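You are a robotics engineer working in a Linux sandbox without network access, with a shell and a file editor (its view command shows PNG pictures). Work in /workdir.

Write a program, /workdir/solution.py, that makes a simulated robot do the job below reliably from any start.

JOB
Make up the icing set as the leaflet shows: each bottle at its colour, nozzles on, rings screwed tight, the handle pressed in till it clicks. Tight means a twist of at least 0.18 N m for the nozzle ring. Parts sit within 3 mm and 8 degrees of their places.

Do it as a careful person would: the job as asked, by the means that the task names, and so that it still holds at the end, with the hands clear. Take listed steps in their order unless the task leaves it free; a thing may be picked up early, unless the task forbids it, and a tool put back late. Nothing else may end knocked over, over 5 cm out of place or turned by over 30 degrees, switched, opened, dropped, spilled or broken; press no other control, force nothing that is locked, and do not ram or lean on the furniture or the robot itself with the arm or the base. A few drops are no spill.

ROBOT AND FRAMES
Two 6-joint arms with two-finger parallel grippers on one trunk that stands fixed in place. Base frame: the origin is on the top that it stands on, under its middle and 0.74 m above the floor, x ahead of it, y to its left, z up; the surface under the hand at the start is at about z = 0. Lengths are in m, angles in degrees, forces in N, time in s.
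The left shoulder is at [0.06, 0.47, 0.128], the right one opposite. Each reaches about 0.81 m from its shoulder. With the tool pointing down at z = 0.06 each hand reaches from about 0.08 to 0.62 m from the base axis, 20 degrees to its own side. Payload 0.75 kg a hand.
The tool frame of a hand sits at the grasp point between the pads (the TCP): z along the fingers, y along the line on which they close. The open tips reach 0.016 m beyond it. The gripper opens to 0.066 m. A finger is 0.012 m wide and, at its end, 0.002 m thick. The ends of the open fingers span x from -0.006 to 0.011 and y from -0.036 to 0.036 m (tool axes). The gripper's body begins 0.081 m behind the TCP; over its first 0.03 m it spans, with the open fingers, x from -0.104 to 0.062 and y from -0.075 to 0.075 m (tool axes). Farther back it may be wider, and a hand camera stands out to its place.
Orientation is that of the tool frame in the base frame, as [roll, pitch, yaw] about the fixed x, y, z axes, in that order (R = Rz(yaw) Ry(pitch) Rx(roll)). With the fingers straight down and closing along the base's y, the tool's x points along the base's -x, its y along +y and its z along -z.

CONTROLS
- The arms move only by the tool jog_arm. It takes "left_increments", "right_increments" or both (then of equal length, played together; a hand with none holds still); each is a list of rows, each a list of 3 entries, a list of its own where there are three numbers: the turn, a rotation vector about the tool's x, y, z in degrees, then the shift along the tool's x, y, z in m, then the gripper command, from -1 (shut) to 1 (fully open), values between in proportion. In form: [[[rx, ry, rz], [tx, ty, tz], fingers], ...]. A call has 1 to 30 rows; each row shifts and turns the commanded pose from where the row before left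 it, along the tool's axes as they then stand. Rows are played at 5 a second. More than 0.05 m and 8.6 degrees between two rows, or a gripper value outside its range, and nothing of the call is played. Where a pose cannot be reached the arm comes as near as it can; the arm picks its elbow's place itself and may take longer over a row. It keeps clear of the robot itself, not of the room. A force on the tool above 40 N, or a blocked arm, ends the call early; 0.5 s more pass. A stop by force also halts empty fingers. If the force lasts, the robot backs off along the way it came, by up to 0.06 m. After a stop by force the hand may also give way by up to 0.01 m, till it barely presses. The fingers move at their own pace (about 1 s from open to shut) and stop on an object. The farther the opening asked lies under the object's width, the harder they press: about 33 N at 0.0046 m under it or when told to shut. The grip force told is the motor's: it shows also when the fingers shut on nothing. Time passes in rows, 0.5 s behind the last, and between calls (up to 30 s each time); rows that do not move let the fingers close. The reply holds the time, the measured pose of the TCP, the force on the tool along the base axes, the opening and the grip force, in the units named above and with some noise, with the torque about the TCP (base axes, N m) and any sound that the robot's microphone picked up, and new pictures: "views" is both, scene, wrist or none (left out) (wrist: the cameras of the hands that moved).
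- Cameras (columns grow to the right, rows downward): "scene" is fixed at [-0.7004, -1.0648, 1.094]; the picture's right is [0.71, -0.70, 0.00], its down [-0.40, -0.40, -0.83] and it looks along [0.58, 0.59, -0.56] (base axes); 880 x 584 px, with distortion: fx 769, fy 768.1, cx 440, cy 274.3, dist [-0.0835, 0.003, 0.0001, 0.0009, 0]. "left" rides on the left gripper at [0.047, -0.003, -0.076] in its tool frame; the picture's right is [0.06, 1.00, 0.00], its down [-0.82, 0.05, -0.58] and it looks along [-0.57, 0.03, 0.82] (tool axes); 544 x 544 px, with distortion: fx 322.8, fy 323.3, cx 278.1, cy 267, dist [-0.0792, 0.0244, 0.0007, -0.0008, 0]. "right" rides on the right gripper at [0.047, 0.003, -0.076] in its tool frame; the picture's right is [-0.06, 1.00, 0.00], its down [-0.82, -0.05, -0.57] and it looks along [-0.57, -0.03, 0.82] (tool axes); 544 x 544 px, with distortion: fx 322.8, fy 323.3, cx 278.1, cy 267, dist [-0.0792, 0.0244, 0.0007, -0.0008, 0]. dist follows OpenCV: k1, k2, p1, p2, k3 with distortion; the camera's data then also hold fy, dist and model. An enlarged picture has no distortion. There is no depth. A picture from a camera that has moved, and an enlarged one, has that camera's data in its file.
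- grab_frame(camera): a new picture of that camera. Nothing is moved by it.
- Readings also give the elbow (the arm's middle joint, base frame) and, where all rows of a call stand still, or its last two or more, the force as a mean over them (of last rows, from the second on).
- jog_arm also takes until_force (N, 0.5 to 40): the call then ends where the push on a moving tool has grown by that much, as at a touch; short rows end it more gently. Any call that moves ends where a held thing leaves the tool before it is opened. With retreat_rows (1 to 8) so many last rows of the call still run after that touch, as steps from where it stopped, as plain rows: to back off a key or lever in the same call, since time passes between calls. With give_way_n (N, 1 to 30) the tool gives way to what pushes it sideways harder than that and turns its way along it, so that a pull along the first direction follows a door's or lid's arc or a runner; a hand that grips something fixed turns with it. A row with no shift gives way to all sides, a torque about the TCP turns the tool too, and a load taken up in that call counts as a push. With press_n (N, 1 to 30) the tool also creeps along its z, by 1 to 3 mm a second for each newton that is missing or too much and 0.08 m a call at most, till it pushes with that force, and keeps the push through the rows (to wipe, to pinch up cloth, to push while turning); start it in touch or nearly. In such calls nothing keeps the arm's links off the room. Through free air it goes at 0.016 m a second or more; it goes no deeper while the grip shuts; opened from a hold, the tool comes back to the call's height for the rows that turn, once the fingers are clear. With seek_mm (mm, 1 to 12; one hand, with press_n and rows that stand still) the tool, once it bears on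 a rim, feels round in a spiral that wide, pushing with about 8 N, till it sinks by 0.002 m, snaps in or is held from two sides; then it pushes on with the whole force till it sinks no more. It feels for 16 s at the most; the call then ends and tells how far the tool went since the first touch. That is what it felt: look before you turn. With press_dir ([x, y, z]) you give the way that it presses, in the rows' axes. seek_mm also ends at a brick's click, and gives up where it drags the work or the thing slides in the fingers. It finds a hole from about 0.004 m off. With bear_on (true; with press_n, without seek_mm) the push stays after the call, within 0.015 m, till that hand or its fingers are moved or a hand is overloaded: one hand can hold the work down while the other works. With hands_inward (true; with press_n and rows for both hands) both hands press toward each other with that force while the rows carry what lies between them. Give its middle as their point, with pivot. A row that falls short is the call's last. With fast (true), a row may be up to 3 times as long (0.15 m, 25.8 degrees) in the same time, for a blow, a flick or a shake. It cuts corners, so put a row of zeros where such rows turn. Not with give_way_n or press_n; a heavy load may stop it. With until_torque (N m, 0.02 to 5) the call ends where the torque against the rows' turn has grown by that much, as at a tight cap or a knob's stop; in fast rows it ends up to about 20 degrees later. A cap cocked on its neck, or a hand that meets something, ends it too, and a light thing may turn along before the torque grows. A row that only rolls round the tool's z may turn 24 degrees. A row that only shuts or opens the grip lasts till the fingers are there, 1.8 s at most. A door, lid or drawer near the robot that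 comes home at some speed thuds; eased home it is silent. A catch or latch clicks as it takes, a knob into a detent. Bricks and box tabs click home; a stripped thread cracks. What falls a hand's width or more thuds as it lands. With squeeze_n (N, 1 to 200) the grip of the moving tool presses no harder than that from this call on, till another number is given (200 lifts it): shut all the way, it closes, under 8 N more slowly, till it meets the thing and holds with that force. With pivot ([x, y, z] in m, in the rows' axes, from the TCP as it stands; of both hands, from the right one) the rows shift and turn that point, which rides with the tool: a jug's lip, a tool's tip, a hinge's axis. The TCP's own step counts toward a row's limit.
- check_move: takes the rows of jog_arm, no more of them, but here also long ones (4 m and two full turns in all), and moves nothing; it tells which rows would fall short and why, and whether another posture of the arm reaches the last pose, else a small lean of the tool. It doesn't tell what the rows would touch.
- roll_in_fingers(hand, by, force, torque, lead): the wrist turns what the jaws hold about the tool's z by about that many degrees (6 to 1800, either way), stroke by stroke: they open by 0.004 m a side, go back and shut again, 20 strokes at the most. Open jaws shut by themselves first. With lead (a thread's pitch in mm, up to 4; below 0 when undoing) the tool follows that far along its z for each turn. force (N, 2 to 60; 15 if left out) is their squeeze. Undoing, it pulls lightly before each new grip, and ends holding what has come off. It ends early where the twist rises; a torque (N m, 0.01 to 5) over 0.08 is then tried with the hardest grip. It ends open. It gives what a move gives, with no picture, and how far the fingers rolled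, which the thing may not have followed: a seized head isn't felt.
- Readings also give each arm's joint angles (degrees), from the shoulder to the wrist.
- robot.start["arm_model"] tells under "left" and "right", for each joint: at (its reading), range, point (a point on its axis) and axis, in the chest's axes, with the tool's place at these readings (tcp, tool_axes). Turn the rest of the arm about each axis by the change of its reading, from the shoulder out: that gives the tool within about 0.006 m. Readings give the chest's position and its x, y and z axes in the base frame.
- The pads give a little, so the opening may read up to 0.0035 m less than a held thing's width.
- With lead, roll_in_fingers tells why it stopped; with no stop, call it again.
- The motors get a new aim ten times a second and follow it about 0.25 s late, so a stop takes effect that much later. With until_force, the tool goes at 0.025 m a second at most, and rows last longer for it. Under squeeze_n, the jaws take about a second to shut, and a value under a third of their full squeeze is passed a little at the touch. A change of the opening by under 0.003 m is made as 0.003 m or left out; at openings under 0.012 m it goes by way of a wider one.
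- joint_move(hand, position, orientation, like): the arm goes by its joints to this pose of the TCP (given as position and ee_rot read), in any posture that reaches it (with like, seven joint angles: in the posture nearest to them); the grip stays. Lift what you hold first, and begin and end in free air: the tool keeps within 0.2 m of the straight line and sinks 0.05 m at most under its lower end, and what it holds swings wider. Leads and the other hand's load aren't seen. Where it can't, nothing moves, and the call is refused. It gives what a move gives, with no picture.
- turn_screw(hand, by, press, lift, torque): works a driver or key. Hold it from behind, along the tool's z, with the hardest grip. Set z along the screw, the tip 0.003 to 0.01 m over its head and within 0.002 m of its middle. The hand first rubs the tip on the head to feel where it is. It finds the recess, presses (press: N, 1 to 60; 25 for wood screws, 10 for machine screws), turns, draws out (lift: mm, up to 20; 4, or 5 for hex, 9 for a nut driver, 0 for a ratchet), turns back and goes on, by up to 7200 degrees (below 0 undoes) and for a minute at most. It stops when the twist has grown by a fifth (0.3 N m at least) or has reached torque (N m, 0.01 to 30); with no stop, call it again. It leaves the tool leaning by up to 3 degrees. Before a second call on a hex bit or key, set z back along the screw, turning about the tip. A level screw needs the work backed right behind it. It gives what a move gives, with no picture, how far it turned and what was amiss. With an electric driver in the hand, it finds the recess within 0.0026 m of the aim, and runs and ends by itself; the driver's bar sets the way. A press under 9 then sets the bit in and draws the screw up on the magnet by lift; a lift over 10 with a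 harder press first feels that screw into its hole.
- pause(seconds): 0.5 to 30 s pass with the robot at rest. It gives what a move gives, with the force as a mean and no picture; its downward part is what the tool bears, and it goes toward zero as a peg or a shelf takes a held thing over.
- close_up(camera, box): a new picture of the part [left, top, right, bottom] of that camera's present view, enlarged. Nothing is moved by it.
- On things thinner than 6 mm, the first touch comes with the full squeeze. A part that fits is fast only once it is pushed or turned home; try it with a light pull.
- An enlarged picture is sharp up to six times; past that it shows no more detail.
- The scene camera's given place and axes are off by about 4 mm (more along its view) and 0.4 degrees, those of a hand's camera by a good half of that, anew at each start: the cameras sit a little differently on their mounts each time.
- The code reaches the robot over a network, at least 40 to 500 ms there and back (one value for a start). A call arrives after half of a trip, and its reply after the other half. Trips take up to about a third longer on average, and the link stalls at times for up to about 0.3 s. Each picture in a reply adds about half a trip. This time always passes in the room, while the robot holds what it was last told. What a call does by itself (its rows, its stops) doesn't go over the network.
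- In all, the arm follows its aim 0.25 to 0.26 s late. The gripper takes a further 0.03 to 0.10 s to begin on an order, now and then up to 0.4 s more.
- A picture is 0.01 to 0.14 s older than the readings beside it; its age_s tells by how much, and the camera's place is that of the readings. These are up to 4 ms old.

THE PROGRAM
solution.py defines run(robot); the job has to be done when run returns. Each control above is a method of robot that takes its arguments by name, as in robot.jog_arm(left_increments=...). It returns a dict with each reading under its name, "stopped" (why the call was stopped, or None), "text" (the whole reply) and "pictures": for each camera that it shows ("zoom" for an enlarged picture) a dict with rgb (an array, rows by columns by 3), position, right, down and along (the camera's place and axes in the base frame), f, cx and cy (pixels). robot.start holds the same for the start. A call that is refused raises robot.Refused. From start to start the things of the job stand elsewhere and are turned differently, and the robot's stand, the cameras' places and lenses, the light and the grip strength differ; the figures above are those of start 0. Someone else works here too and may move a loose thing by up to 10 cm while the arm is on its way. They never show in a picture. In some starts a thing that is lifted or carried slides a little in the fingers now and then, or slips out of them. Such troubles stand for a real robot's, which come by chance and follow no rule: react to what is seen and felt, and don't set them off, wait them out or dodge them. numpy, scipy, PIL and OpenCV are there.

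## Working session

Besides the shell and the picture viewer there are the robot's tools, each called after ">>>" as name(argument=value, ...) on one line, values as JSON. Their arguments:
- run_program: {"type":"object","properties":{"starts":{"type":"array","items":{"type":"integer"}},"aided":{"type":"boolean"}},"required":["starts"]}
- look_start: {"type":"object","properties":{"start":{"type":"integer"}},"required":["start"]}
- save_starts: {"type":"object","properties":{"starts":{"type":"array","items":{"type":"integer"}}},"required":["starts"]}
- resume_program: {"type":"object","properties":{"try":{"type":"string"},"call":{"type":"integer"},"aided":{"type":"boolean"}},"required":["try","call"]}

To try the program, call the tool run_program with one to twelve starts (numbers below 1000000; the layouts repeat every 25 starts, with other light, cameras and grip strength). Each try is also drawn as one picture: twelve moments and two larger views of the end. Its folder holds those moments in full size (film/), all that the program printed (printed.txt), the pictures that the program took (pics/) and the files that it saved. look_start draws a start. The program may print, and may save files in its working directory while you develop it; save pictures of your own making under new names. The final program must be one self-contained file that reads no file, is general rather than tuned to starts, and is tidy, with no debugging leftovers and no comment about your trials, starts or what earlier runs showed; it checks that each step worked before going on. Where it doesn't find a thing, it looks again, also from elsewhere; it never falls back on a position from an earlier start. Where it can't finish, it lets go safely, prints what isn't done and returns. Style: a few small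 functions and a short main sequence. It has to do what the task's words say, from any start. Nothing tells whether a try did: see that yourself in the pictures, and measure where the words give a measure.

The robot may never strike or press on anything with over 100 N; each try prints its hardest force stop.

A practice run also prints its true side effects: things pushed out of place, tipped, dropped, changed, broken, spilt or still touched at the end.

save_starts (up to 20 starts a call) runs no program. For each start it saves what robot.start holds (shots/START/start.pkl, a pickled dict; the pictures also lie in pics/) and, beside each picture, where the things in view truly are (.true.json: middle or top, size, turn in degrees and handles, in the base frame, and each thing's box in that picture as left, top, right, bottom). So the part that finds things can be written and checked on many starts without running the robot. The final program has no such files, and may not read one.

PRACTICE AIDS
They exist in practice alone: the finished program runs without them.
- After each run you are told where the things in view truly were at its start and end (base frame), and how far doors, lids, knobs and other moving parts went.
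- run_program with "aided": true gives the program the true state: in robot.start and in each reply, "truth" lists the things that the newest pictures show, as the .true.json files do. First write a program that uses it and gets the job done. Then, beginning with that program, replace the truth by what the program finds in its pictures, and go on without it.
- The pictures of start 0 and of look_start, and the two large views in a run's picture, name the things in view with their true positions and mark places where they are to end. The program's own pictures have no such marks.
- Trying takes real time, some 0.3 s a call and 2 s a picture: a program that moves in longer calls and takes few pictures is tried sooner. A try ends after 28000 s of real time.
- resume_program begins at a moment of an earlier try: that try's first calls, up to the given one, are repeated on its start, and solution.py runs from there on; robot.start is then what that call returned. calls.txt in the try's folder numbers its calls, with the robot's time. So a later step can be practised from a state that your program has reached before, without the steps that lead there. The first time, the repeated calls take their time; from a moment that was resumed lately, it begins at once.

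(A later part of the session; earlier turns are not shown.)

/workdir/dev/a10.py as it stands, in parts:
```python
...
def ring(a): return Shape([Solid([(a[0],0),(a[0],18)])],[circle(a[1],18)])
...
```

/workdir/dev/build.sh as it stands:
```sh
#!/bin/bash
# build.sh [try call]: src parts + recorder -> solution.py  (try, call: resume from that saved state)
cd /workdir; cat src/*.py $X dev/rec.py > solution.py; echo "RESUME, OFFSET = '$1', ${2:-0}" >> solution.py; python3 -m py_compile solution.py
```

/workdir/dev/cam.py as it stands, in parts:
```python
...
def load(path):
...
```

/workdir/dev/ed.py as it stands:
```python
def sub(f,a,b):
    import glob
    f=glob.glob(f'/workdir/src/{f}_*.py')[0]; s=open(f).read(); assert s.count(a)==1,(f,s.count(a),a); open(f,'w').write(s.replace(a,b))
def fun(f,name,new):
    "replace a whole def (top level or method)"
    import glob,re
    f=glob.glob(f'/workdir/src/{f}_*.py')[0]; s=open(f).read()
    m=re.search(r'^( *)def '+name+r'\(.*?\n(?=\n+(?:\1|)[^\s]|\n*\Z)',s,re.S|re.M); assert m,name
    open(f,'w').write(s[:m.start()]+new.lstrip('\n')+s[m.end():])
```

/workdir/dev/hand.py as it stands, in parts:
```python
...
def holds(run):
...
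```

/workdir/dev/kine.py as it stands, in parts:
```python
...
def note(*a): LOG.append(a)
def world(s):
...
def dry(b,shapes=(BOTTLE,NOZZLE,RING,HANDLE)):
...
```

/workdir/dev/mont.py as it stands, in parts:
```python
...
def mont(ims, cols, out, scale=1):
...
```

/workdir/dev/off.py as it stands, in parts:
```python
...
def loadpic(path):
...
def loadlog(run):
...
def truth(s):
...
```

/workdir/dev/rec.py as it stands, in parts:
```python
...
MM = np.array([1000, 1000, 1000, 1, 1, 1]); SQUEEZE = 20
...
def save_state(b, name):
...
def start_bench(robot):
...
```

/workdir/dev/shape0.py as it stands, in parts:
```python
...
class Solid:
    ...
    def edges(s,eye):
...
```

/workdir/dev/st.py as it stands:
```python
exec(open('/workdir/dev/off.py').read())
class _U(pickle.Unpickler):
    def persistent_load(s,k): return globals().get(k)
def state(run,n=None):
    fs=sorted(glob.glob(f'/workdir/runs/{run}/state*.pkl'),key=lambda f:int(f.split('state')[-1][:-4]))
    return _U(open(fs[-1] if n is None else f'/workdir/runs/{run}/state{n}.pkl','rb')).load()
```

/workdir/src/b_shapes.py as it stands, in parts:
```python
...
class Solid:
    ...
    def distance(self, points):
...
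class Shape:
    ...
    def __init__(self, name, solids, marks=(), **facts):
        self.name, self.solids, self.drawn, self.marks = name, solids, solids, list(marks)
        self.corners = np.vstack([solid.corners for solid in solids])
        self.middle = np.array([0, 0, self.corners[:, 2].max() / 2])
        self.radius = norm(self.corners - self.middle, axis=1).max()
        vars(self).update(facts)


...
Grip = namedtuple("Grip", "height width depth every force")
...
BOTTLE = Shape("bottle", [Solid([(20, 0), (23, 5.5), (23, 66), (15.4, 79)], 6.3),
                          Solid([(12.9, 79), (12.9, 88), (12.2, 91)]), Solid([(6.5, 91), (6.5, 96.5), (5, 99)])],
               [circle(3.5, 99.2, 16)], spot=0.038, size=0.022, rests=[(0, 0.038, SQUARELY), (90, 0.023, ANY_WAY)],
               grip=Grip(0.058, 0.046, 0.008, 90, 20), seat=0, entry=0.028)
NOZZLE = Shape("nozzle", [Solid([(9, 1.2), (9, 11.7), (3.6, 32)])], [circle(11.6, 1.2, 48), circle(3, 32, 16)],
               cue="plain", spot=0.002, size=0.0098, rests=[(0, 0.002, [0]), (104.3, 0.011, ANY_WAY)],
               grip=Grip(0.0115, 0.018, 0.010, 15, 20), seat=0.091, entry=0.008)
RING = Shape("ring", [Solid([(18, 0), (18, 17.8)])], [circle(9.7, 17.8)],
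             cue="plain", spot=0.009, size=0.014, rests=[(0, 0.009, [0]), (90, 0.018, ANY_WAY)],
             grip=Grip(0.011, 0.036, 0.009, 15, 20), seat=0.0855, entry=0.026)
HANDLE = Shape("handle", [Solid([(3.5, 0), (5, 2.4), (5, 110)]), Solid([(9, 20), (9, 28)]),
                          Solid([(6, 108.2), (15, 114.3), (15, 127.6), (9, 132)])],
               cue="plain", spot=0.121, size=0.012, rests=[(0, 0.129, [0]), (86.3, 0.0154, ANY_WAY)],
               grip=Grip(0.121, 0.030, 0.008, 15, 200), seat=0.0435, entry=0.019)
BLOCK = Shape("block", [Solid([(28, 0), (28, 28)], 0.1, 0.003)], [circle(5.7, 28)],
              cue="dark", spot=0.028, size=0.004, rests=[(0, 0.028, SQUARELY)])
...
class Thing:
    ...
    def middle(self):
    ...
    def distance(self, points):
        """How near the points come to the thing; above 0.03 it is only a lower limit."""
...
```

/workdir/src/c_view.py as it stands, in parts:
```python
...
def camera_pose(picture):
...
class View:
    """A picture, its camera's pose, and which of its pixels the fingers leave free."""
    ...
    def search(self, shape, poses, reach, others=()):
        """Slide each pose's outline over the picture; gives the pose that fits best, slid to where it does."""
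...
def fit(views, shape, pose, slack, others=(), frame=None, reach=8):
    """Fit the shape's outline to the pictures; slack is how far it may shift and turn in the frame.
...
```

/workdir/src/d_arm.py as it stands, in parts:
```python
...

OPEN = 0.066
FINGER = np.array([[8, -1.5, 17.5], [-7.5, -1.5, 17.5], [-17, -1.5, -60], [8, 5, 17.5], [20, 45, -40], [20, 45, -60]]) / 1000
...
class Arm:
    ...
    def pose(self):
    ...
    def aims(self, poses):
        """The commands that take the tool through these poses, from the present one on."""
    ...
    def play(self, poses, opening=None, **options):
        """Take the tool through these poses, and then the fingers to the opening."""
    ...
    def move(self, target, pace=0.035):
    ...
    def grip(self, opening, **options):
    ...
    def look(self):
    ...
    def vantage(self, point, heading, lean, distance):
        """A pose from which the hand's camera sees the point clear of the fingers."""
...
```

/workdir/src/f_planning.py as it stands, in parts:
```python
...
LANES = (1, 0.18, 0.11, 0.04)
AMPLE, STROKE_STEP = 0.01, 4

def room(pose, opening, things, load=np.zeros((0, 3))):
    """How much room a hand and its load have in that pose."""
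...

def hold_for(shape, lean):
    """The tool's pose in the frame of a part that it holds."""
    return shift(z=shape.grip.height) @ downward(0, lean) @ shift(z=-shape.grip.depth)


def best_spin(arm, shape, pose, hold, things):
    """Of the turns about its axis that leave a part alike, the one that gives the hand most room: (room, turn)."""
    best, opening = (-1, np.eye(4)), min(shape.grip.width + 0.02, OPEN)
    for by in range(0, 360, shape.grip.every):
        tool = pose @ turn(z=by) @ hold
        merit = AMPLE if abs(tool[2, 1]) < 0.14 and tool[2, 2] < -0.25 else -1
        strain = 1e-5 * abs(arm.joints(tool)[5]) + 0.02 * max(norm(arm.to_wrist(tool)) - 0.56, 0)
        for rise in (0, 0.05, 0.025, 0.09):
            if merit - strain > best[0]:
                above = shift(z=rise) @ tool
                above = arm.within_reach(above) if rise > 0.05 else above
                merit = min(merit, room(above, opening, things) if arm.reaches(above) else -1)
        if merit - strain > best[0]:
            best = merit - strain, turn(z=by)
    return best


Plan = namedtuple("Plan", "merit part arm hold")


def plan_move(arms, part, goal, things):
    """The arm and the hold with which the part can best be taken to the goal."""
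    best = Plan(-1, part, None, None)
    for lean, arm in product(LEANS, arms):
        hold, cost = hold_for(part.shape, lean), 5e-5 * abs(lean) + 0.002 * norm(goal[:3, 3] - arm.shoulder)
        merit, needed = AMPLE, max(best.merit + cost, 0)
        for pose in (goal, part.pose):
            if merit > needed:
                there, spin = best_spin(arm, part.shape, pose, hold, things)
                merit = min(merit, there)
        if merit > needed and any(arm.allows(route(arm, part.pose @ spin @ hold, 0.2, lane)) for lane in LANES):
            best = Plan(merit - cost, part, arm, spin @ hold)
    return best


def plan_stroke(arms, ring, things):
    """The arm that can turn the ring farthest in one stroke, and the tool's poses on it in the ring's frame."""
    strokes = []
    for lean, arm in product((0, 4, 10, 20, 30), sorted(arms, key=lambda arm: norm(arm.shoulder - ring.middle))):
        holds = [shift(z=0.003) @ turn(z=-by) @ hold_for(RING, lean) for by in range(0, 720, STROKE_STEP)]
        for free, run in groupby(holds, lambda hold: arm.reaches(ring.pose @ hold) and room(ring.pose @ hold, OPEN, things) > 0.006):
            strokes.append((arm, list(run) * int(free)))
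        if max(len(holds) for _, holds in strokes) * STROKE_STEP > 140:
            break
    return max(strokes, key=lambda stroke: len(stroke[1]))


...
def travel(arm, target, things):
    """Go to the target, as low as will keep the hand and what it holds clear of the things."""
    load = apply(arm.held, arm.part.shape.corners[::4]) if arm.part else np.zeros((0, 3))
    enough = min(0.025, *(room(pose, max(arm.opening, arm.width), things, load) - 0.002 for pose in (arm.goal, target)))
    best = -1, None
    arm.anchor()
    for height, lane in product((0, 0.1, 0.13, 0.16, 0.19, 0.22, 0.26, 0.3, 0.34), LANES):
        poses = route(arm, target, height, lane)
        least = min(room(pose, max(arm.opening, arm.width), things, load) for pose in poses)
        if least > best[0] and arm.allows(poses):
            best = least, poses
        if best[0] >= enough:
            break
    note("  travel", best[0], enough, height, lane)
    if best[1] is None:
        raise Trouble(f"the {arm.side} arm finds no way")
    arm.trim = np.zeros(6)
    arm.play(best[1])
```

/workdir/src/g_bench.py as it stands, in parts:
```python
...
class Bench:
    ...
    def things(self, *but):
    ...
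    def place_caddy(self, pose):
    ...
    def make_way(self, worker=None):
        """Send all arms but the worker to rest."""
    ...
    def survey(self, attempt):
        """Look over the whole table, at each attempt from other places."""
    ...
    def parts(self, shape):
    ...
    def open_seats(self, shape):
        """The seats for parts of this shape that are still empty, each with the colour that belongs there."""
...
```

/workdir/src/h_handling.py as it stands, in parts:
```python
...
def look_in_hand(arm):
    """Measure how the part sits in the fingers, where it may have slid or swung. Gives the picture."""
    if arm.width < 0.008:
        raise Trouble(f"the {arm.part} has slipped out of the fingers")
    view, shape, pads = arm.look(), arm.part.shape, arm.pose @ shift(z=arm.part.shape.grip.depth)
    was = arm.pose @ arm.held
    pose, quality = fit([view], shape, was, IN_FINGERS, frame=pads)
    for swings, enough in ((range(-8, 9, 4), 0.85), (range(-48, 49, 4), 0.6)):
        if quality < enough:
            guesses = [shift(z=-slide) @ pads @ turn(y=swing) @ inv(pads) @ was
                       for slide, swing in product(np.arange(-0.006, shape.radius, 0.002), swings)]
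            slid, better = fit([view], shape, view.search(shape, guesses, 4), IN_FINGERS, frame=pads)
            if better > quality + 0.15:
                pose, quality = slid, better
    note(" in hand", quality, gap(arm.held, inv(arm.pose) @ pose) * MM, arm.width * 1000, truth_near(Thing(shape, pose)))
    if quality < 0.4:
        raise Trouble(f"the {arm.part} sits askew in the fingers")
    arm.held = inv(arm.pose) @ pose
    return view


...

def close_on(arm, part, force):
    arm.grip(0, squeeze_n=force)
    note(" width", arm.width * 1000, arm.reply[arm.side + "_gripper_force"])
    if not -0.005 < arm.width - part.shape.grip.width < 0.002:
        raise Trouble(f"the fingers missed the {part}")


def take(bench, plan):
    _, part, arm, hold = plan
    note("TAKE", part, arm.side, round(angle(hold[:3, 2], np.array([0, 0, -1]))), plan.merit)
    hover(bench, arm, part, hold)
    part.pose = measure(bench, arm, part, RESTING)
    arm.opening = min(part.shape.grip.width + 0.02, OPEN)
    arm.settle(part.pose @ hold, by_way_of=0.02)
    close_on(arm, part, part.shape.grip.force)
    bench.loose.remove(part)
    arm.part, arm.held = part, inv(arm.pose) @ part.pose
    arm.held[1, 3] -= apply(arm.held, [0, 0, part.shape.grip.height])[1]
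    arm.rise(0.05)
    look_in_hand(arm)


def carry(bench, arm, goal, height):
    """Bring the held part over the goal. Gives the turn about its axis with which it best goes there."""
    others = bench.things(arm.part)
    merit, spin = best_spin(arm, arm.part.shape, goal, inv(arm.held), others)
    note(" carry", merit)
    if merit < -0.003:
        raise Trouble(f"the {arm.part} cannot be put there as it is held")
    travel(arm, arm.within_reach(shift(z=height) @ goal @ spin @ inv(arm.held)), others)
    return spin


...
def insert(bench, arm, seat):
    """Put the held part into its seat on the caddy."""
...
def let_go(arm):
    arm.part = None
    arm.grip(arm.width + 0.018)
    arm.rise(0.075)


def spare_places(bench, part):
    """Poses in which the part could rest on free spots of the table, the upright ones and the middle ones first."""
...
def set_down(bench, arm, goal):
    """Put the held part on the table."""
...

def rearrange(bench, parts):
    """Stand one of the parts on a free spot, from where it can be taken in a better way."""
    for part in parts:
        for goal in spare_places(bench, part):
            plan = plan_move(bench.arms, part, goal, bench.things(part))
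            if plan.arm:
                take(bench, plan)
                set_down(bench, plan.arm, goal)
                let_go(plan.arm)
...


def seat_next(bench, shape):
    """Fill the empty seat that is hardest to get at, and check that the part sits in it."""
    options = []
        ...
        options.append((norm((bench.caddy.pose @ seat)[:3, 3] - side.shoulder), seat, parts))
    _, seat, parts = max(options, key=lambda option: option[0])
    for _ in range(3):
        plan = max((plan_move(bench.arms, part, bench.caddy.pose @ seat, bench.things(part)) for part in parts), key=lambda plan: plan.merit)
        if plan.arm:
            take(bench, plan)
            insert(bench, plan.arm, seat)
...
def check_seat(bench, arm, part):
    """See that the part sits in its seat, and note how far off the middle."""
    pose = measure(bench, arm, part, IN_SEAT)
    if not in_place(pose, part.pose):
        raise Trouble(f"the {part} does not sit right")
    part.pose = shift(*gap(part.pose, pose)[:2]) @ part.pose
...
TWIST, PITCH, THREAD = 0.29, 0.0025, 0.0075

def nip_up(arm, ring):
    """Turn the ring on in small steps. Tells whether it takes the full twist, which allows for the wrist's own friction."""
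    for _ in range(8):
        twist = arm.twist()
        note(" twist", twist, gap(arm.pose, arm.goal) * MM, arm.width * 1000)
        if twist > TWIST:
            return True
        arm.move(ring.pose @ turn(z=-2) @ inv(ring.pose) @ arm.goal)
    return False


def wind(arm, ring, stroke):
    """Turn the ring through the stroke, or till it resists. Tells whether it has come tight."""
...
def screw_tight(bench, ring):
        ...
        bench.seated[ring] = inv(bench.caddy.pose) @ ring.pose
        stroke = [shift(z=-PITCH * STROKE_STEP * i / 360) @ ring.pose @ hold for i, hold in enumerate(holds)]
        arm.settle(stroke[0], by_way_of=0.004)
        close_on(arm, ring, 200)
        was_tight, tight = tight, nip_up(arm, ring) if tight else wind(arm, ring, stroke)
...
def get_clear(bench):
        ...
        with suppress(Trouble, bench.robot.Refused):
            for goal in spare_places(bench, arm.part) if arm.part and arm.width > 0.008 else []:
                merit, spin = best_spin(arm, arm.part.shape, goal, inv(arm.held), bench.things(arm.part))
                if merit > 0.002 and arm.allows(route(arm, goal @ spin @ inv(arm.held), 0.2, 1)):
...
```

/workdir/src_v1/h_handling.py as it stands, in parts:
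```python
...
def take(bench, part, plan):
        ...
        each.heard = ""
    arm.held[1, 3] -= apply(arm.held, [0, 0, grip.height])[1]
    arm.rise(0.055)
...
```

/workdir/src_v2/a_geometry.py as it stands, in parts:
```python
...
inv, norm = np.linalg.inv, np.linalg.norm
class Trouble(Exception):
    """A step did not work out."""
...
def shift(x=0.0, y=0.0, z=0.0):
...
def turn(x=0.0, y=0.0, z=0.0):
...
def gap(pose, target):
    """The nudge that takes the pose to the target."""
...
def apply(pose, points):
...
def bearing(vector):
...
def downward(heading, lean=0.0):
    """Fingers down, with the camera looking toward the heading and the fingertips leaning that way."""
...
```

```bash
cd /workdir && sed -i 's/^Bench.check_caddy=.*/Bench.check_caddy=lambda s,v:s.place_caddy(s.caddy.pose)/' dev/kine.py && (python3 dev/kine.py $(seq 0 12) > /tmp/k1 & python3 dev/kine.py $(seq 13 24) > /tmp/k2; wait; cat /tmp/k1 /tmp/k2)
```

```text
0  bL40 bL10 bR0 bR0 nR0 nR0 nL20 nL0 rR10 rR0 rR0 rR0!!! there is no way to take the handle 43
1  bR30 bL40 bR0 bR0 nR0 nR10 nR20 nL10 rR0 rR0 rR0 rR0 hL50 21
2  bL30 bL20 bR10 bR0 nR0 nR10 nL10 nL0 rL10 rR0 rR0 rR0 hL20 23
3  bR0 bR0 bL0 bL0 nL0 nL0 nL0 nL0 rL10 rR20 rR0 rR0 hL0 27
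4  bR30 bR20 bL10 bL0 nL10 nL0 nL0 nL0 rL0 rL10 rR10 rR0 hL40 23
5  bL30 bR10 bL10 bR0 nR20 nL20 nL10 nL0 rL10 rR10 rR0 rR0 hL20 24
6  bL20 bR0 bL0 bR0 nR0 nR10 nL0 nL0 rL0 rR10 rR0 rR0 hL40 22
7  bL30 bR20 bL10 bR0 nR0 nR0 nL10 nL0 rR20 rR10 rR0 rR0 hL40 23
8  bR10 bL0 bR0 bL0 nR10 nL0 nL0 nL0 rL0 rR10 rR0 rR0 hL40 24
9  bL20 bL0 bR0 bR0 nR10 nR10 nL10 nL0 rR0 rR0 rR0 rR0 hL40 19
10  bR20 bL10 bR10 bL0 nL10 nL0 nL0 nL20 rL10 rR10 rR0 rR0!!! there is no way to take the handle 48
11  bR40 bR20 bL10 bL0 nL10 nL0 nL0 nL0 rL0 rL10 rR20 rR0 hL0 22
12  bL30 bL10 bR10 bR0 nR10 nL20 nL0 nL0 rR10 rR0 rR0 rR0 hL40 25
13  bR40 bR20 bL0 bL0 nL0 nL0 nL0 nL0 rL0 rL20 rR10 rR0 hL40 23
14  bR40 bR20 bL10 bL0 nL10 nL0 nL0 nL0 rL0 rL20 rR10 rR0 hL40 23
15  bL30 bL20 bR10 bR0 nR0 nR10 nL10 nL0 rR10 rR0 rR0 rR0 hL40 26
16  bR20 bR10 bL20 bL0 nR10 nL0 nL0 nL0 rL20 rR20 rR0!!! a ring is not to be seen 20
17  bL30 bL0 bL0 bL0 nL0 nL0 nL0 nL10 rL0 rL10 rL20 rR10 hL40 21
18  bR40 bL20 bL0 bL0 nL0 nL0 nL0 nL0 rL0 rL0 rL10 rR10 hL0 18
19  bR40 bR20 bL10 bL0 nL10 nL0 nL0 nL0 rL0 rL10 rR10 rR0 hL40 22
20  bR30 bR0 bL0 bL0 nL0 nL0 nL0 nL10 rL0 rL0 rR20 rR10 hL50 23
21  bL30 bR10 bL0 bR0 nR10 nL10 nL10 nL0 rL10 rR20!!! a ring is not to be seen 16
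22  bR0 bR0 bL0 bL0 nR10 nL0 nL0 nL0 rL10 rL10 rR0 rR0 hL0 24
23  bL10 bL0 bR0 bR0 nR0 nL0 nL0 nL0 rR0 rR0 rR0 rR10 hL40 24
24  bL30 bL20 bR0 bR10 nR0 nR20 nL10 nL0 rR0 rR0 rR0 rR0 hL40 25
```

```bash
cd /workdir && cat > /tmp/t.py <<'E'
exec(open('/workdir/dev/kine.py').read())
for s in range(25):
    b=world(s); h=b.parts(HANDLE)[0]; k=b.parts(BLOCK)[0]
    if h.pose[2,2]<.5: print(s,'knob',round(k.distance(apply(h.pose,[[0,0,.121]]))*1000),'mid',round(k.distance(apply(h.pose,[[0,0,.066]]))*1000),'d',round(norm(h.middle-k.middle)*1000),end=' | ')
b=state('024_start10',62); h=b.parts(HANDLE)[0]; k=b.parts(BLOCK)[0]
print(); print(apply(inv(k.pose)@h.pose,[[0,0,0],[0,0,.121]])*1000)
E
python3 /tmp/t.py; python3 - <<'E'
import sys; sys.path.insert(0,'/workdir/dev')
import cv2,json,glob
from mont import mont
ims=[]
for s in range(25):
    f=glob.glob(f'/workdir/shots/{s}/pics/*scene.true.json')[0]; T=json.load(open(f)); T=T if isinstance(T,list) else T.get('things',T)
    im=cv2.imread(f.replace('.true.json','.png'))
    t=[t for t in T if t['name']=='caddy handle']
    if not t or t[0]['tilt']<20: continue
    b=t[0]['box']; c=((b[0]+b[2])/2,(b[1]+b[3])/2); im=cv2.resize(cv2.getRectSubPix(im,(110,80),c),None,fx=2,fy=2,interpolation=cv2.INTER_CUBIC); cv2.putText(im,str(s),(3,15),0,.5,(255,255,255),1); ims.append(im)
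mont(ims,6,'/tmp/m.png',1)
E
```

```text
0 knob -12 mid 9 d 42 | 1 knob 30 mid 30 d 127 | 4 knob 30 mid 26 d 57 | 6 knob 30 mid 30 d 59 | 7 knob 30 mid 30 d 141 | 8 knob 30 mid 30 d 128 | 9 knob 30 mid 30 d 114 | 10 knob 13 mid 10 d 40 | 12 knob 30 mid 30 d 96 | 13 knob 30 mid 30 d 97 | 14 knob 30 mid 26 d 58 | 15 knob 30 mid 30 d 107 | 16 knob 12 mid 30 d 77 | 17 knob 30 mid 30 d 96 | 19 knob 30 mid 30 d 95 | 20 knob 30 mid 30 d 137 | 21 knob 30 mid 24 d 55 | 23 knob 30 mid 30 d 202 | 24 knob 23 mid 15 d 43 | 
[[-44.9  77.5   7.7]
 [-31.2 -42.4  15.3]]
```

View /tmp/m.png

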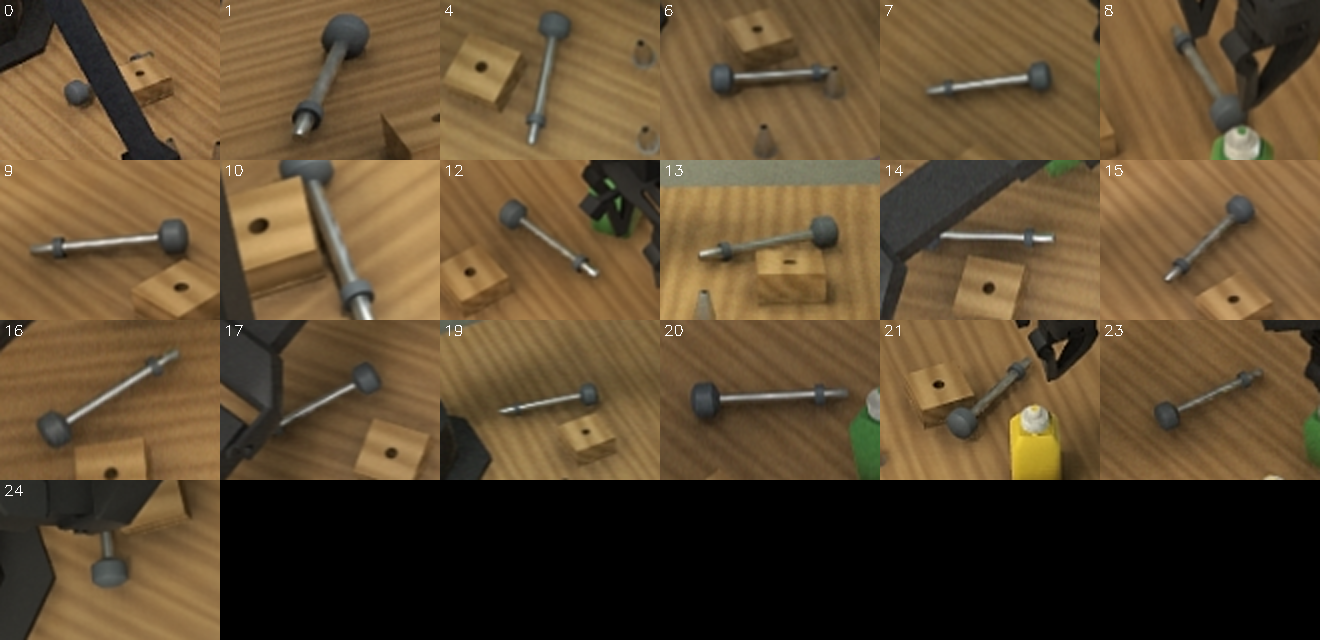

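```bash
cd /workdir && python3 - <<'E'
import sys; sys.path.insert(0,'dev')
from ed import *
sub('f','min(shape.grip.width + 0.02, OPEN)','shape.grip.width + PLAY')
sub('f','AMPLE, STROKE_STEP = 0.01, 4','AMPLE, PLAY, STROKE_STEP = 0.012, 0.012, 4')
sub('h','arm.opening = min(part.shape.grip.width + 0.02, OPEN)','arm.opening = part.shape.grip.width + PLAY')
sub('h','arm.grip(arm.width + 0.018)','arm.grip(arm.width + 0.002 + PLAY)')
fun('h','rearrange','''
def rearrange(bench, parts, seat):
    """Put one of the parts on a free spot, if possible so that it can go to the seat from there."""
    for direct, part in product((True, False), parts):
        for goal in spare_places(bench, part):
            plan = plan_move(bench.arms, part, goal, bench.things(part))
            if plan.arm and (not direct or plan_move(bench.arms, Thing(part.shape, goal), seat, bench.things(part)).arm):
                take(bench, plan)
                set_down(bench, plan.arm, goal)
                let_go(plan.arm)
                part.pose = goal
                bench.loose.append(part)
                return
    raise Trouble(f"there is no way to take the {parts[0]}")
''')
sub('h','rearrange(bench, parts)\n','rearrange(bench, parts, bench.caddy.pose @ seat)\n')
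E
cat > dev/k2.py <<'E'
exec(open('/workdir/dev/kine.py').read())
def filled(s,upto):
    b=world(s)
    for sh in upto:
        for col,seat in b.open_seats(sh): b.seated[Thing(sh,None,col)]=seat
        b.loose=[t for t in b.loose if t.shape is not sh]
    b.place_caddy(b.caddy.pose); return b
def free(b,t): 
    pts=apply(t.pose,np.vstack([so.edges[:,:3] for so in t.shape.solids]))
    return all(o.distance(pts)>-.0005 for o in b.things(t))
if sys.argv[0].endswith('k2.py'):
  for s in map(int,sys.argv[1:]):
    o=''
    for HY in range(-90,270,30):
        b=filled(s,(BOTTLE,NOZZLE,RING)); h=b.parts(HANDLE)[0]
        o+=dry(b,(HANDLE,)).replace(' h','').replace('there is no way to','no')+' ' if free(b,h) else '- '
    print(s,o,flush=True)
E
(python3 dev/k2.py 0 1 4 6 7 8 9 10 12 13 > /tmp/k1 & python3 dev/k2.py 14 15 16 17 19 20 21 23 24 > /tmp/k2; wait; cat /tmp/k1 /tmp/k2)
```

```text
0 - - L70 - - - - - L50 - - - 
1 L50 L50 L50 L50 L50 L50 L70 L70 L70 L50 L50 L50 
4 L50 - - - - L40 L50 - - - - L50 
6 L50 L50 - - - L50 L50 L40 - - - !!! no take theandle 
7 L50 L50 L50 L50 L50 L50 L70 L50 L60 L70 L50 L50 
8 L50 L50 L70 L70 L70 L60 L50 L50 L50 L50 L50 L50 
9 L50 L50 L50 L50 L50 L60 L60 L60 L70 L70 L70 L60 
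10 - - - - - L70 - - - - - L60 
12 L30 !!! no take theandle L100>tableL70 L120>tableL70 L50 L50 L50 L50 L50 L50 L50 L50 
13 L50 L50 L50 L50 L70(t4) L90>tableL50 L70 L130>tableL50 L100>tableL50 !!! no take theandle L70 L50 
14 L50 L30 - - - !!! no take theandle L50 L50 - - - L50 
15 L50 L50 L50 L50 L70 L70 L70 L120>tableL50 L70 L30 L50 L50 
16 - - - !!! no take theandle L60 L60 L50 - - L50 L50 L50 
17 L50 L50 L70(t5) L80>tableL50 L130>tableL50 - - L50 L50 L50 L50 L50 
19 L50 L50 L50 L50 L50 L70 L70(t4) L70 L90>tableL60 - !!! no take theandle L130>tableL60 
20 L70 L70 L50 L50 L50 L50 L50 L50 L70 L70 L70 L50 
21 - - L50 L50 - - - - L40 L60 L60 - 
23 L50 L50 L50 L50 L50 L50 L50 L50 L60 L50 L50 L50 
24 L40 L50 - - - - L50 L40 - - - - 
```

```bash
cd /workdir && cat > /tmp/t.py <<'E'
exec(open('/workdir/dev/k2.py').read())
D={}
for s in range(25):
    if [t for t in truth(s) if t['name']=='caddy handle'][0]['tilt']<20: continue
    V=[]
    for f in glob.glob(f'/workdir/shots/{s}/pics/*.png'):
        T=json.load(open(f[:-4]+'.true.json')); T=T if isinstance(T,list) else T.get('things',T)
        if any(t['name']=='caddy handle' for t in T) and 'scene' in f: p=loadpic(f); V.append(View(p,camera_pose(p)))
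    out=[]
    for HY in range(0,360,6):
        b=filled(s,(BOTTLE,NOZZLE,RING)); h=b.parts(HANDLE)[0]
        if not all(o.distance(apply(h.pose,[[0,0,z] for z in np.arange(0,.13,.005)]))>0.002 for o in b.things(h)): continue
        p,q=fit(V,HANDLE,V[0].search(HANDLE,[h.pose],12),np.array([.01,.01,.001,.1,.1,.5]),reach=3); out.append((q,HY))
    q,HY=max(out); D[s]=HY; r=''
    for HY in (D[s]-4,D[s],D[s]+4): r+=dry(filled(s,(BOTTLE,NOZZLE,RING)),(HANDLE,))+'/%.1f'%([a[4] for a in LOG if a[0]=='TAKE']+[0])[0].__mul__(1000)
    print(s,D[s],round(q,2),round(max([a for a,b in out if abs((b-D[s]+180)%360-180)>30]+[0]),2),r,flush=True)
json.dump(D,open('/workdir/dev/hy.json','w'))
E
python3 /tmp/t.py
```

```text
0 132 0.65 0.64  hL50/7.3 hL50/7.4 hL50/7.4
1 264 0.89 0.59  hL50/7.4 hL50/7.4 hL50/7.4
4 252 0.74 0.68  hL50/7.7 hL50/7.7 hL50/7.7
6 60 0.71 0.67  hL50/7.9 hL50/7.9 hL50/7.8
7 258 0.74 0.63  hL50/7.6 hL50/7.7 hL50/7.7
8 96 0.81 0.56  hL50/7.5 hL50/7.5 hL50/7.5
9 252 0.73 0.61  hL50/7.7 hL50/7.7 hL50/7.7
10 264 0.8 0.47  hL60/-1.0 hL40/-2.7!!! there is no way to take the handle/0.0
12 246 0.75 0.67  hL50/7.2 hL50/7.2 hL50/7.2
13 270 0.68 0.64  hL50/7.9 hL50/7.9 hL50/7.9
14 258 0.67 0.63  hL50/7.5 hL50/7.5 hL50/7.5
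15 264 0.8 0.71  hL50/7.6 hL50/7.6 hL50/7.6
16 252 0.67 0.59  hL30/2.8 hL30/-1.0!!! there is no way to take the handle/0.0
17 126 0.65 0.59  hL50/7.9 hL50/8.0 hL50/8.0
19 258 0.82 0.71  hL50/6.7 hL50/7.9 hL50/7.9
20 108 0.79 0.64  hL50/7.7 hL50/7.7 hL50/7.7
21 138 0.75 0.65 !!! there is no way to take the handle/0.0!!! there is no way to take the handle/0.0!!! there is no way to take the handle/0.0
23 108 0.74 0.68  hL70/6.9 hL70/6.9 hL70/6.9
24 96 0.57 0.45  hL50/7.5 hL50/7.5 hL50/7.5
```

```bash
cd /workdir && python3 - <<'E'
import sys; sys.path.insert(0,'dev')
from ed import *
sub('b','''        self.name, self.solids, self.drawn, self.marks = name, solids, solids, list(marks)
''','''        self.name, self.solids, self.drawn, self.marks, self.spare_grips = name, solids, solids, list(marks), []
''')
sub('b','''grip=Grip(0.121, 0.030, 0.008, 15, 200), seat=0.0435, entry=0.019)''','''grip=Grip(0.121, 0.030, 0.008, 15, 200), seat=0.0435, entry=0.019,
               spare_grips=[Grip(height, 0.010, 0.011, 15, 200) for height in (0.07, 0.045)])''')
fun('f','hold_for','''
def hold_for(grip, lean):
    """The tool's pose in the frame of a part that it holds."""
    return shift(z=grip.height) @ downward(0, lean) @ shift(z=-grip.depth)
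''')
sub('f','def best_spin(arm, shape, pose','def best_spin(arm, grip, pose')
sub('f','''    best, opening = (-1, np.eye(4)), shape.grip.width + PLAY
    for by in range(0, 360, shape.grip.every):''','''    best = -1, np.eye(4)
    for by in range(0, 360, grip.every):''')
sub('f','room(above, opening, things)','room(above, grip.width + PLAY, things)')
sub('f','"merit part arm hold"','"merit part grip arm hold"')
sub('f','def plan_move(arms, part, goal, things):','def plan_move(arms, part, grip, goal, things):')
sub('f','Plan(-1, part, None, None)','Plan(-1, part, grip, None, None)')
sub('f','hold_for(part.shape, lean)','hold_for(grip, lean)')
sub('f','best_spin(arm, part.shape, pose','best_spin(arm, grip, pose')
sub('f','Plan(merit - cost, part, arm','Plan(merit - cost, part, grip, arm')
sub('f','hold_for(RING, lean)','hold_for(RING.grip, lean)')
fun('h','close_on','''
def close_on(arm, part, grip):
    arm.grip(0, squeeze_n=grip.force)
    note(" width", arm.width * 1000, arm.reply[arm.side + "_gripper_force"])
    if not -0.005 < arm.width - grip.width < 0.002:
        raise Trouble(f"the fingers missed the {part}")
''')
sub('h','_, part, arm, hold = plan','_, part, grip, arm, hold = plan')
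sub('h','arm.opening = part.shape.grip.width + PLAY','arm.opening = grip.width + PLAY')
sub('h','close_on(arm, part, part.shape.grip.force)','close_on(arm, part, grip)')
sub('h','[0, 0, part.shape.grip.height]','[0, 0, grip.height]')
sub('h','best_spin(arm, arm.part.shape, goal, inv(arm.held), others)','best_spin(arm, arm.part.shape.grip, goal, inv(arm.held), others)')
sub('h','best_spin(arm, arm.part.shape, goal, inv(arm.held), bench','best_spin(arm, arm.part.shape.grip, goal, inv(arm.held), bench')
sub('h','close_on(arm, ring, 200)','close_on(arm, ring, RING.grip._replace(force=200))')
sub('h','if arm.width < 0.008:','if arm.width < EMPTY:')
sub('h','arm.width > 0.008','arm.width > EMPTY')
sub('d','OPEN = 0.066','OPEN, EMPTY = 0.066, 0.005')
fun('h','rearrange','''
def plan_detour(bench, parts, seat):
    """A free spot for one of the parts, from which it can go to the seat if possible, and the plan to get it there."""
    for direct, part in product((True, False), parts):
        shape, others = part.shape, bench.things(part)
        grips = [grip for grip in [shape.grip] + shape.spare_grips if plan_move(bench.arms, part, grip, part.pose, others).arm]
        for grip, spot in product(grips, spare_places(bench, part)):
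            plan = plan_move(bench.arms, part, grip, spot, others)
            if plan.arm and (not direct or plan_move(bench.arms, Thing(shape, spot), shape.grip, seat, others).merit > 0.004):
                return spot, plan
    raise Trouble(f"there is no way to take the {parts[0]}")


def rearrange(bench, spot, plan):
    take(bench, plan)
    set_down(bench, plan.arm, spot)
    let_go(plan.arm)
    plan.part.pose = spot
    bench.loose.append(plan.part)
''')
sub('h','''    _, seat, parts = max(options, key=lambda option: option[0])
    for _ in range(3):
        plan = max((plan_move(bench.arms, part, bench.caddy.pose @ seat, bench.things(part)) for part in parts), key=lambda plan: plan.merit)
''','''    _, seat, parts = max(options, key=lambda option: option[0])
    goal = bench.caddy.pose @ seat
    for _ in range(3):
        plan = max((plan_move(bench.arms, part, shape.grip, goal, bench.things(part)) for part in parts), key=lambda plan: plan.merit)
''')
sub('h','rearrange(bench, parts, bench.caddy.pose @ seat)','rearrange(bench, *plan_detour(bench, parts, goal))')
E
cat > /tmp/t.py <<'E'
exec(open('/workdir/dev/k2.py').read())
for s,HY in ((21,138),(16,256),(10,268),(6,240),(12,-60),(13,180),(14,60),(16,0),(19,210),(0,-90)):
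    t=time.time(); print(s,HY,dry(filled(s,(BOTTLE,NOZZLE,RING)),(HANDLE,)),round(time.time()-t),flush=True)
E
python3 /tmp/t.py
```

```text
21 138  hL120>table hL50 5
16 256  hL80>table hL70 5
10 268  hL100>table hL50 4
6 240  hL120>table hL50 5
12 -60  hL80>table hL70 5
13 180  hL50>table hL50 4
14 60  hL120>table hL70 5
16 0  hL80>table hL70 5
19 210  hL70>table hL60 4
0 -90  hL90>table hL50 5
```

```bash
cd /workdir && python3 - <<'E'
import sys; sys.path.insert(0,'dev')
from ed import *
fun('h','nip_up','''
def nip_up(arm, ring):
    """Turn the ring on in small steps. Tells whether it takes the full twist, which allows for the wrist's own friction."""
    with suppress(Stopped):
        for _ in range(12 if arm.width > EMPTY else 0):
            twist = arm.twist()
            note(" twist", twist, gap(arm.pose, arm.goal) * MM, arm.width * 1000)
            if twist > TWIST:
                return True
            arm.move(ring.pose @ turn(z=-2) @ inv(ring.pose) @ arm.goal)
    return False
''')
fun('h','wind','''
def wind(arm, ring, span):
    """Turn the ring by so many degrees, or till it resists. Tells whether it has come tight."""
    hold = inv(ring.pose) @ arm.goal
    with suppress(Stopped):
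        arm.play([ring.pose @ shift(z=-PITCH * by / 360) @ turn(z=-by) @ hold for by in range(STROKE_STEP, span, STROKE_STEP)],
                 until_torque=0.1)
        note(" free", arm.twist(), gap(arm.pose, arm.goal) * MM, arm.width * 1000)
        return False
    return nip_up(arm, ring)
''')
sub('h','''        stroke = [shift(z=-PITCH * STROKE_STEP * i / 360) @ ring.pose @ hold for i, hold in enumerate(holds)]
''','''        stroke = [ring.pose @ hold for hold in holds]
''')
sub('h','wind(arm, ring, stroke)','wind(arm, ring, STROKE_STEP * (len(holds) - 4))')
sub('h','''    """See that the part sits in its seat, and note how far off the middle."""
''','''    """See that the part sits in its seat, and note how far off the middle."""
    if arm.pose[2, 2] > -0.72:
        travel(arm, arm.vantage(part.middle, bearing(part.middle - arm.shoulder), 0, 0.21), bench.things())
''')
sub('f','''    for height, lane in product((0, 0.1, 0.13, 0.16, 0.19, 0.22, 0.26, 0.3, 0.34), LANES):''','''    for height, lane in product(np.arange(0.07 if arm.part else 0.13, 0.35, 0.03), LANES):''')
E
cat > dev/x_9.py <<'E'
def run(robot):
    """drop nozzles and rings from carry height, then survey"""
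    bench = start_bench(robot); rng = np.random.default_rng(int(robot.start["left_position"][0] * 1e4))
    bench.survey(0)
    while bench.open_seats(BOTTLE): seat_next(bench, BOTTLE)
    seats = [s for _, s in bench.open_seats(NOZZLE)]
    for i, shape in enumerate([RING, NOZZLE] * 4):
        with suppress(Trouble):
            goal = bench.caddy.pose @ seats[i // 2]
            plan = max((plan_move(bench.arms, part, shape.grip, goal, bench.things(part)) for part in bench.parts(shape)), key=lambda plan: plan.merit)
            take(bench, plan); arm = plan.arm; real = arm.play; got = []
            arm.play = got.extend; carry(bench, arm, goal, shape.entry + 0.03); del arm.play
            n = max(int(len(got) * (0.3, 0.6, 0.8, 0.95)[i // 2] + rng.uniform(-1, 1)), 1)
            rows = arm.aims(got); rows = list(map(arm.row, rows, rows[1:]))
            arm.play(got[:n]); note("DROPAT", shape.name, arm.pose[:3, 3] * 1000, apply(inv(bench.caddy.pose), arm.pose[:3, 3]) * 1000)
            let_go(arm); arm.look()
    bench.make_way(); save_state(bench, "")
    bench.survey(1); save_state(bench, "")
E
X=dev/x_9.py dev/build.sh; python3 dev/kine.py 0 6
```

```text
0  bL40 bL10 bR0 bR0 nR0 nR0 nL20 nL0 rR10 rR0 rR0 rR0 hL90>table hL50 33
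6  bL20 bR0 bL0 bR0 nR0 nR10 nL0 nL0 rL0 rR10 rR0 rR0 hL50 36
```

>>> run_program(starts=[12,13,14,15], aided=true)

```text
start 12: the program ran to its end; ended at 528 s after 431 calls; force stops 0; side effects: none; picture: runs/026_start12/film.png
truly, at the start (base frame, m): icing caddy middle [0.296, -0.035, 0.031], turned -93.0 degrees; pink icing bottle middle [0.43, -0.379, 0.049], turned 94.0 degrees; star nozzle middle [0.219, 0.11, 0.016], turned -154.0 degrees; yellow icing bottle middle [0.449, 0.105, 0.049], turned -75.0 degrees; star nozzle middle [0.164, 0.262, 0.016], turned 36.0 degrees; blue icing bottle middle [0.439, -0.203, 0.049], turned -34.0 degrees; star nozzle middle [0.319, 0.137, 0.016], turned 11.0 degrees; green icing bottle middle [0.454, 0.28, 0.049], turned -144.0 degrees; star nozzle middle [0.248, 0.207, 0.016], turned 82.0 degrees; nozzle ring middle [0.107, -0.171, 0.009], turned 138.0 degrees; nozzle ring middle [0.168, -0.241, 0.009], turned -60.0 degrees; nozzle ring middle [0.247, -0.215, 0.009], turned 42.0 degrees; nozzle ring middle [0.355, -0.29, 0.009], turned 171.0 degrees; caddy handle middle [0.376, 0.288, 0.012], turned -147.0 degrees; handle block middle [0.28, 0.29, 0.014], turned -90.0 degrees; icing set leaflet middle [0.642, -0.045, 0.133], turned -93.0 degrees
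truly, at the end (base frame, m): 
real 559 cpu 62

start 13: the program ran to its end; ended at 588 s after 431 calls; force stops 0; side effects: none; picture: runs/026_start13/film.png
truly, at the start (base frame, m): icing caddy middle [0.31, 0.076, 0.031], turned -90.0 degrees; pink icing bottle middle [0.33, -0.266, 0.049], turned 98.0 degrees; star nozzle middle [0.056, 0.099, 0.016], turned -49.0 degrees; yellow icing bottle middle [0.384, 0.257, 0.049], turned -108.0 degrees; star nozzle middle [0.208, 0.311, 0.016], turned 27.0 degrees; blue icing bottle middle [0.39, -0.075, 0.049], turned 152.0 degrees; star nozzle middle [0.168, 0.173, 0.016], turned -57.0 degrees; green icing bottle middle [0.429, 0.404, 0.049], turned -155.0 degrees; star nozzle middle [0.301, 0.217, 0.016], turned -60.0 degrees; nozzle ring middle [0.159, 0.019, 0.009], turned 114.0 degrees; nozzle ring middle [0.238, -0.125, 0.009], turned 54.0 degrees; nozzle ring middle [0.309, -0.097, 0.009], turned -87.0 degrees; nozzle ring middle [0.406, -0.204, 0.009], turned -18.0 degrees; caddy handle middle [0.265, 0.486, 0.012], turned 115.0 degrees; handle block middle [0.28, 0.39, 0.014], turned -90.0 degrees; icing set leaflet middle [0.623, -0.023, 0.133], turned -85.0 degrees
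truly, at the end (base frame, m): 
real 628 cpu 68

start 14: the program ran to its end; ended at 631 s after 443 calls; force stops 0; side effects: none; picture: runs/026_start14/film.png
truly, at the start (base frame, m): icing caddy middle [0.33, 0.06, 0.031], turned -90.0 degrees; pink icing bottle middle [0.425, -0.232, 0.049], turned -168.0 degrees; star nozzle middle [0.211, 0.359, 0.016], turned -11.0 degrees; yellow icing bottle middle [0.436, 0.224, 0.049], turned 12.0 degrees; star nozzle middle [0.178, 0.258, 0.016], turned -5.0 degrees; blue icing bottle middle [0.438, -0.097, 0.049], turned -63.0 degrees; star nozzle middle [0.227, 0.223, 0.016], turned -57.0 degrees; green icing bottle middle [0.437, 0.364, 0.049], turned -48.0 degrees; star nozzle middle [0.357, 0.222, 0.016], turned 162.0 degrees; nozzle ring middle [0.162, -0.017, 0.009], turned 15.0 degrees; nozzle ring middle [0.211, -0.153, 0.009], turned 138.0 degrees; nozzle ring middle [0.323, -0.113, 0.009], turned 174.0 degrees; nozzle ring middle [0.324, -0.191, 0.009], turned 108.0 degrees; caddy handle middle [0.334, 0.412, 0.012], turned -158.0 degrees; handle block middle [0.28, 0.39, 0.014], turned -90.0 degrees; icing set leaflet middle [0.627, 0.045, 0.133], turned -97.0 degrees
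truly, at the end (base frame, m): icing caddy middle [0.33, 0.06, 0.031], turned -90.0 degrees; pink icing bottle middle [0.382, 0.112, 0.061], turned -90.0 degrees; star nozzle middle [0.385, 0.106, 0.121], turned -25.0 degrees; yellow icing bottle middle [0.382, 0.008, 0.061], turned 0.0 degrees; star nozzle middle [0.144, 0.207, 0.008], turned -116.0 degrees; blue icing bottle middle [0.279, 0.113, 0.061], turned 0.0 degrees; star nozzle middle [0.265, 0.291, 0.008], turned 21.0 degrees; green icing bottle middle [0.278, 0.007, 0.061], turned -89.0 degrees; star nozzle middle [0.326, 0.145, 0.056], turned 149.0 degrees; nozzle ring middle [0.243, 0.072, 0.049], turned -18.0 degrees; nozzle ring middle [0.321, -0.007, 0.049], turned -136.0 degrees; nozzle ring middle [0.29, -0.189, 0.009], turned -163.0 degrees; nozzle ring middle [0.373, -0.128, 0.009], turned 101.0 degrees; caddy handle middle [0.334, 0.412, 0.012], turned -158.0 degrees; handle block middle [0.28, 0.39, 0.014], turned -90.0 degrees
real 646 cpu 64

start 15: the program ran to its end; ended at 548 s after 428 calls; force stops 0; side effects: none; picture: runs/026_start15/film.png
truly, at the start (base frame, m): icing caddy middle [0.324, -0.043, 0.031], turned -90.0 degrees; pink icing bottle middle [0.399, -0.332, 0.049], turned 18.0 degrees; star nozzle middle [0.117, -0.027, 0.016], turned 165.0 degrees; yellow icing bottle middle [0.469, 0.151, 0.049], turned -80.0 degrees; star nozzle middle [0.172, 0.101, 0.016], turned -164.0 degrees; blue icing bottle middle [0.387, -0.225, 0.049], turned -108.0 degrees; star nozzle middle [0.348, 0.094, 0.016], turned -136.0 degrees; green icing bottle middle [0.422, 0.275, 0.049], turned -6.0 degrees; star nozzle middle [0.393, 0.141, 0.016], turned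 153.0 degrees; nozzle ring middle [0.104, -0.137, 0.009], turned -158.0 degrees; nozzle ring middle [0.205, -0.354, 0.009], turned -143.0 degrees; nozzle ring middle [0.304, -0.184, 0.009], turned -44.0 degrees; nozzle ring middle [0.244, -0.263, 0.009], turned 120.0 degrees; caddy handle middle [0.316, 0.391, 0.012], turned 113.0 degrees; handle block middle [0.28, 0.29, 0.014], turned -90.0 degrees; icing set leaflet middle [0.622, -0.046, 0.133], turned -86.0 degrees
truly, at the end (base frame, m): 
real 597 cpu 63
```

```bash
cd /workdir && cat > dev/fin.py <<'E'
# last known truth of nozzles / rings
import pickle,sys
for run in sys.argv[1:]:
    log=pickle.load(open(f'/workdir/runs/{run}/log.pkl','rb')); seen={}
    for n,kw,r in log[-46:]:
        if isinstance(r,dict):
            for t in r.get('truth',[]):
                if 'nozzle' in t['name']: seen[t['name'][0],tuple(round(c*100) for c in t['centre'])]=t
    print(run,' '.join(f"{'N' if 'star' in t['name'] else 'R'}{[round(c*1000) for c in t['centre']]}t{t['tilt']}" for k,t in sorted(seen.items())))
E
python3 dev/fin.py 026_start1{2,3,4,5}; for s in 12 13 14 15; do grep -h "DROPAT" runs/026_start$s/notes.txt | sed 's/.*DROPAT//; s/\.[0-9]*//g; s/  */ /g' | tr '\n' ' '; echo; grep -c TROUBLE runs/026_start$s/notes.txt; done; python3 - <<'E'
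exec(open('/workdir/dev/off.py').read())
ims=[]
for s in (12,13,14,15):
    log=loadlog(f'026_start{s}'); g=[list(r['pictures'].values())[0]['file'] for n,k,r in log if n=='grab_frame']
    ims+=[cv2.imread(f)[:330,80:470] for f in g[-4:]]
mont(ims,4,'/tmp/m.png',1)
E
```

```text
026_start12 
026_start13 
026_start14 R[243, 72, 49]t0 R[290, -189, 9]t0 R[321, -7, 49]t0 R[373, -128, 9]t0 N[144, 207, 8]t105 N[265, 291, 8]t105 N[326, 145, 56]t0 N[385, 106, 121]t20
026_start15 
 ring [ 355 -237 99] [202 68 99]  nozzle [219 110 157] [-137 -85 157]  ring [ 247 -147 139] [118 -44 139]  nozzle [279 33 160] [-63 -22 160]  ring [225 -57 164 ] [ 29 -71 163]  nozzle [249 77 152] [-106 -53 152]  ring [350 17 180] [-51 50 180]  nozzle [352 17 162] [-51 51 162] 
0
 ring [158 17 158] [-55 152 158]  nozzle [198 148 160] [ 75 111 159]  ring [249 -45 144] [-118 60 143]  nozzle [230 193 160] [120 79 160]  ring [268 66 172] [ -6 41 172]  nozzle [266 143 163] [ 70 43 163]  ring [320 105 175 ] [ 32 -9 174]  nozzle [361 124 161] [ 52 -51 161] 
0
 ring [ 333 -137 98 ] [-196 -7 97]  nozzle [205 219 160] [162 114 160 ]  ring [284 -30 157] [-88 40 157]  nozzle [321 142 162] [ 83 0 162]  ring [236 71 146] [ 13 86 146]  nozzle [260 136 162] [ 78 61 162]  ring [359 94 169] [ 35 -36 169 ]  nozzle [374 114 164] [ 54 -51 164] 
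0
 ring [ 269 -228 91] [186 -52 91]  nozzle [143 -34 161] [ -8 -178 161]  ring [ 207 -111 139] [ 68 -114 139]  nozzle [221 -2 147 ] [ -40 -100 146]  ring [251 -97 164] [ 55 -70 164]  nozzle [287 30 162 ] [-72 -35 162 ]  ring [368 -8 174] [-33 46 174]  nozzle [347 12 162] [-55 24 162] 
0
```

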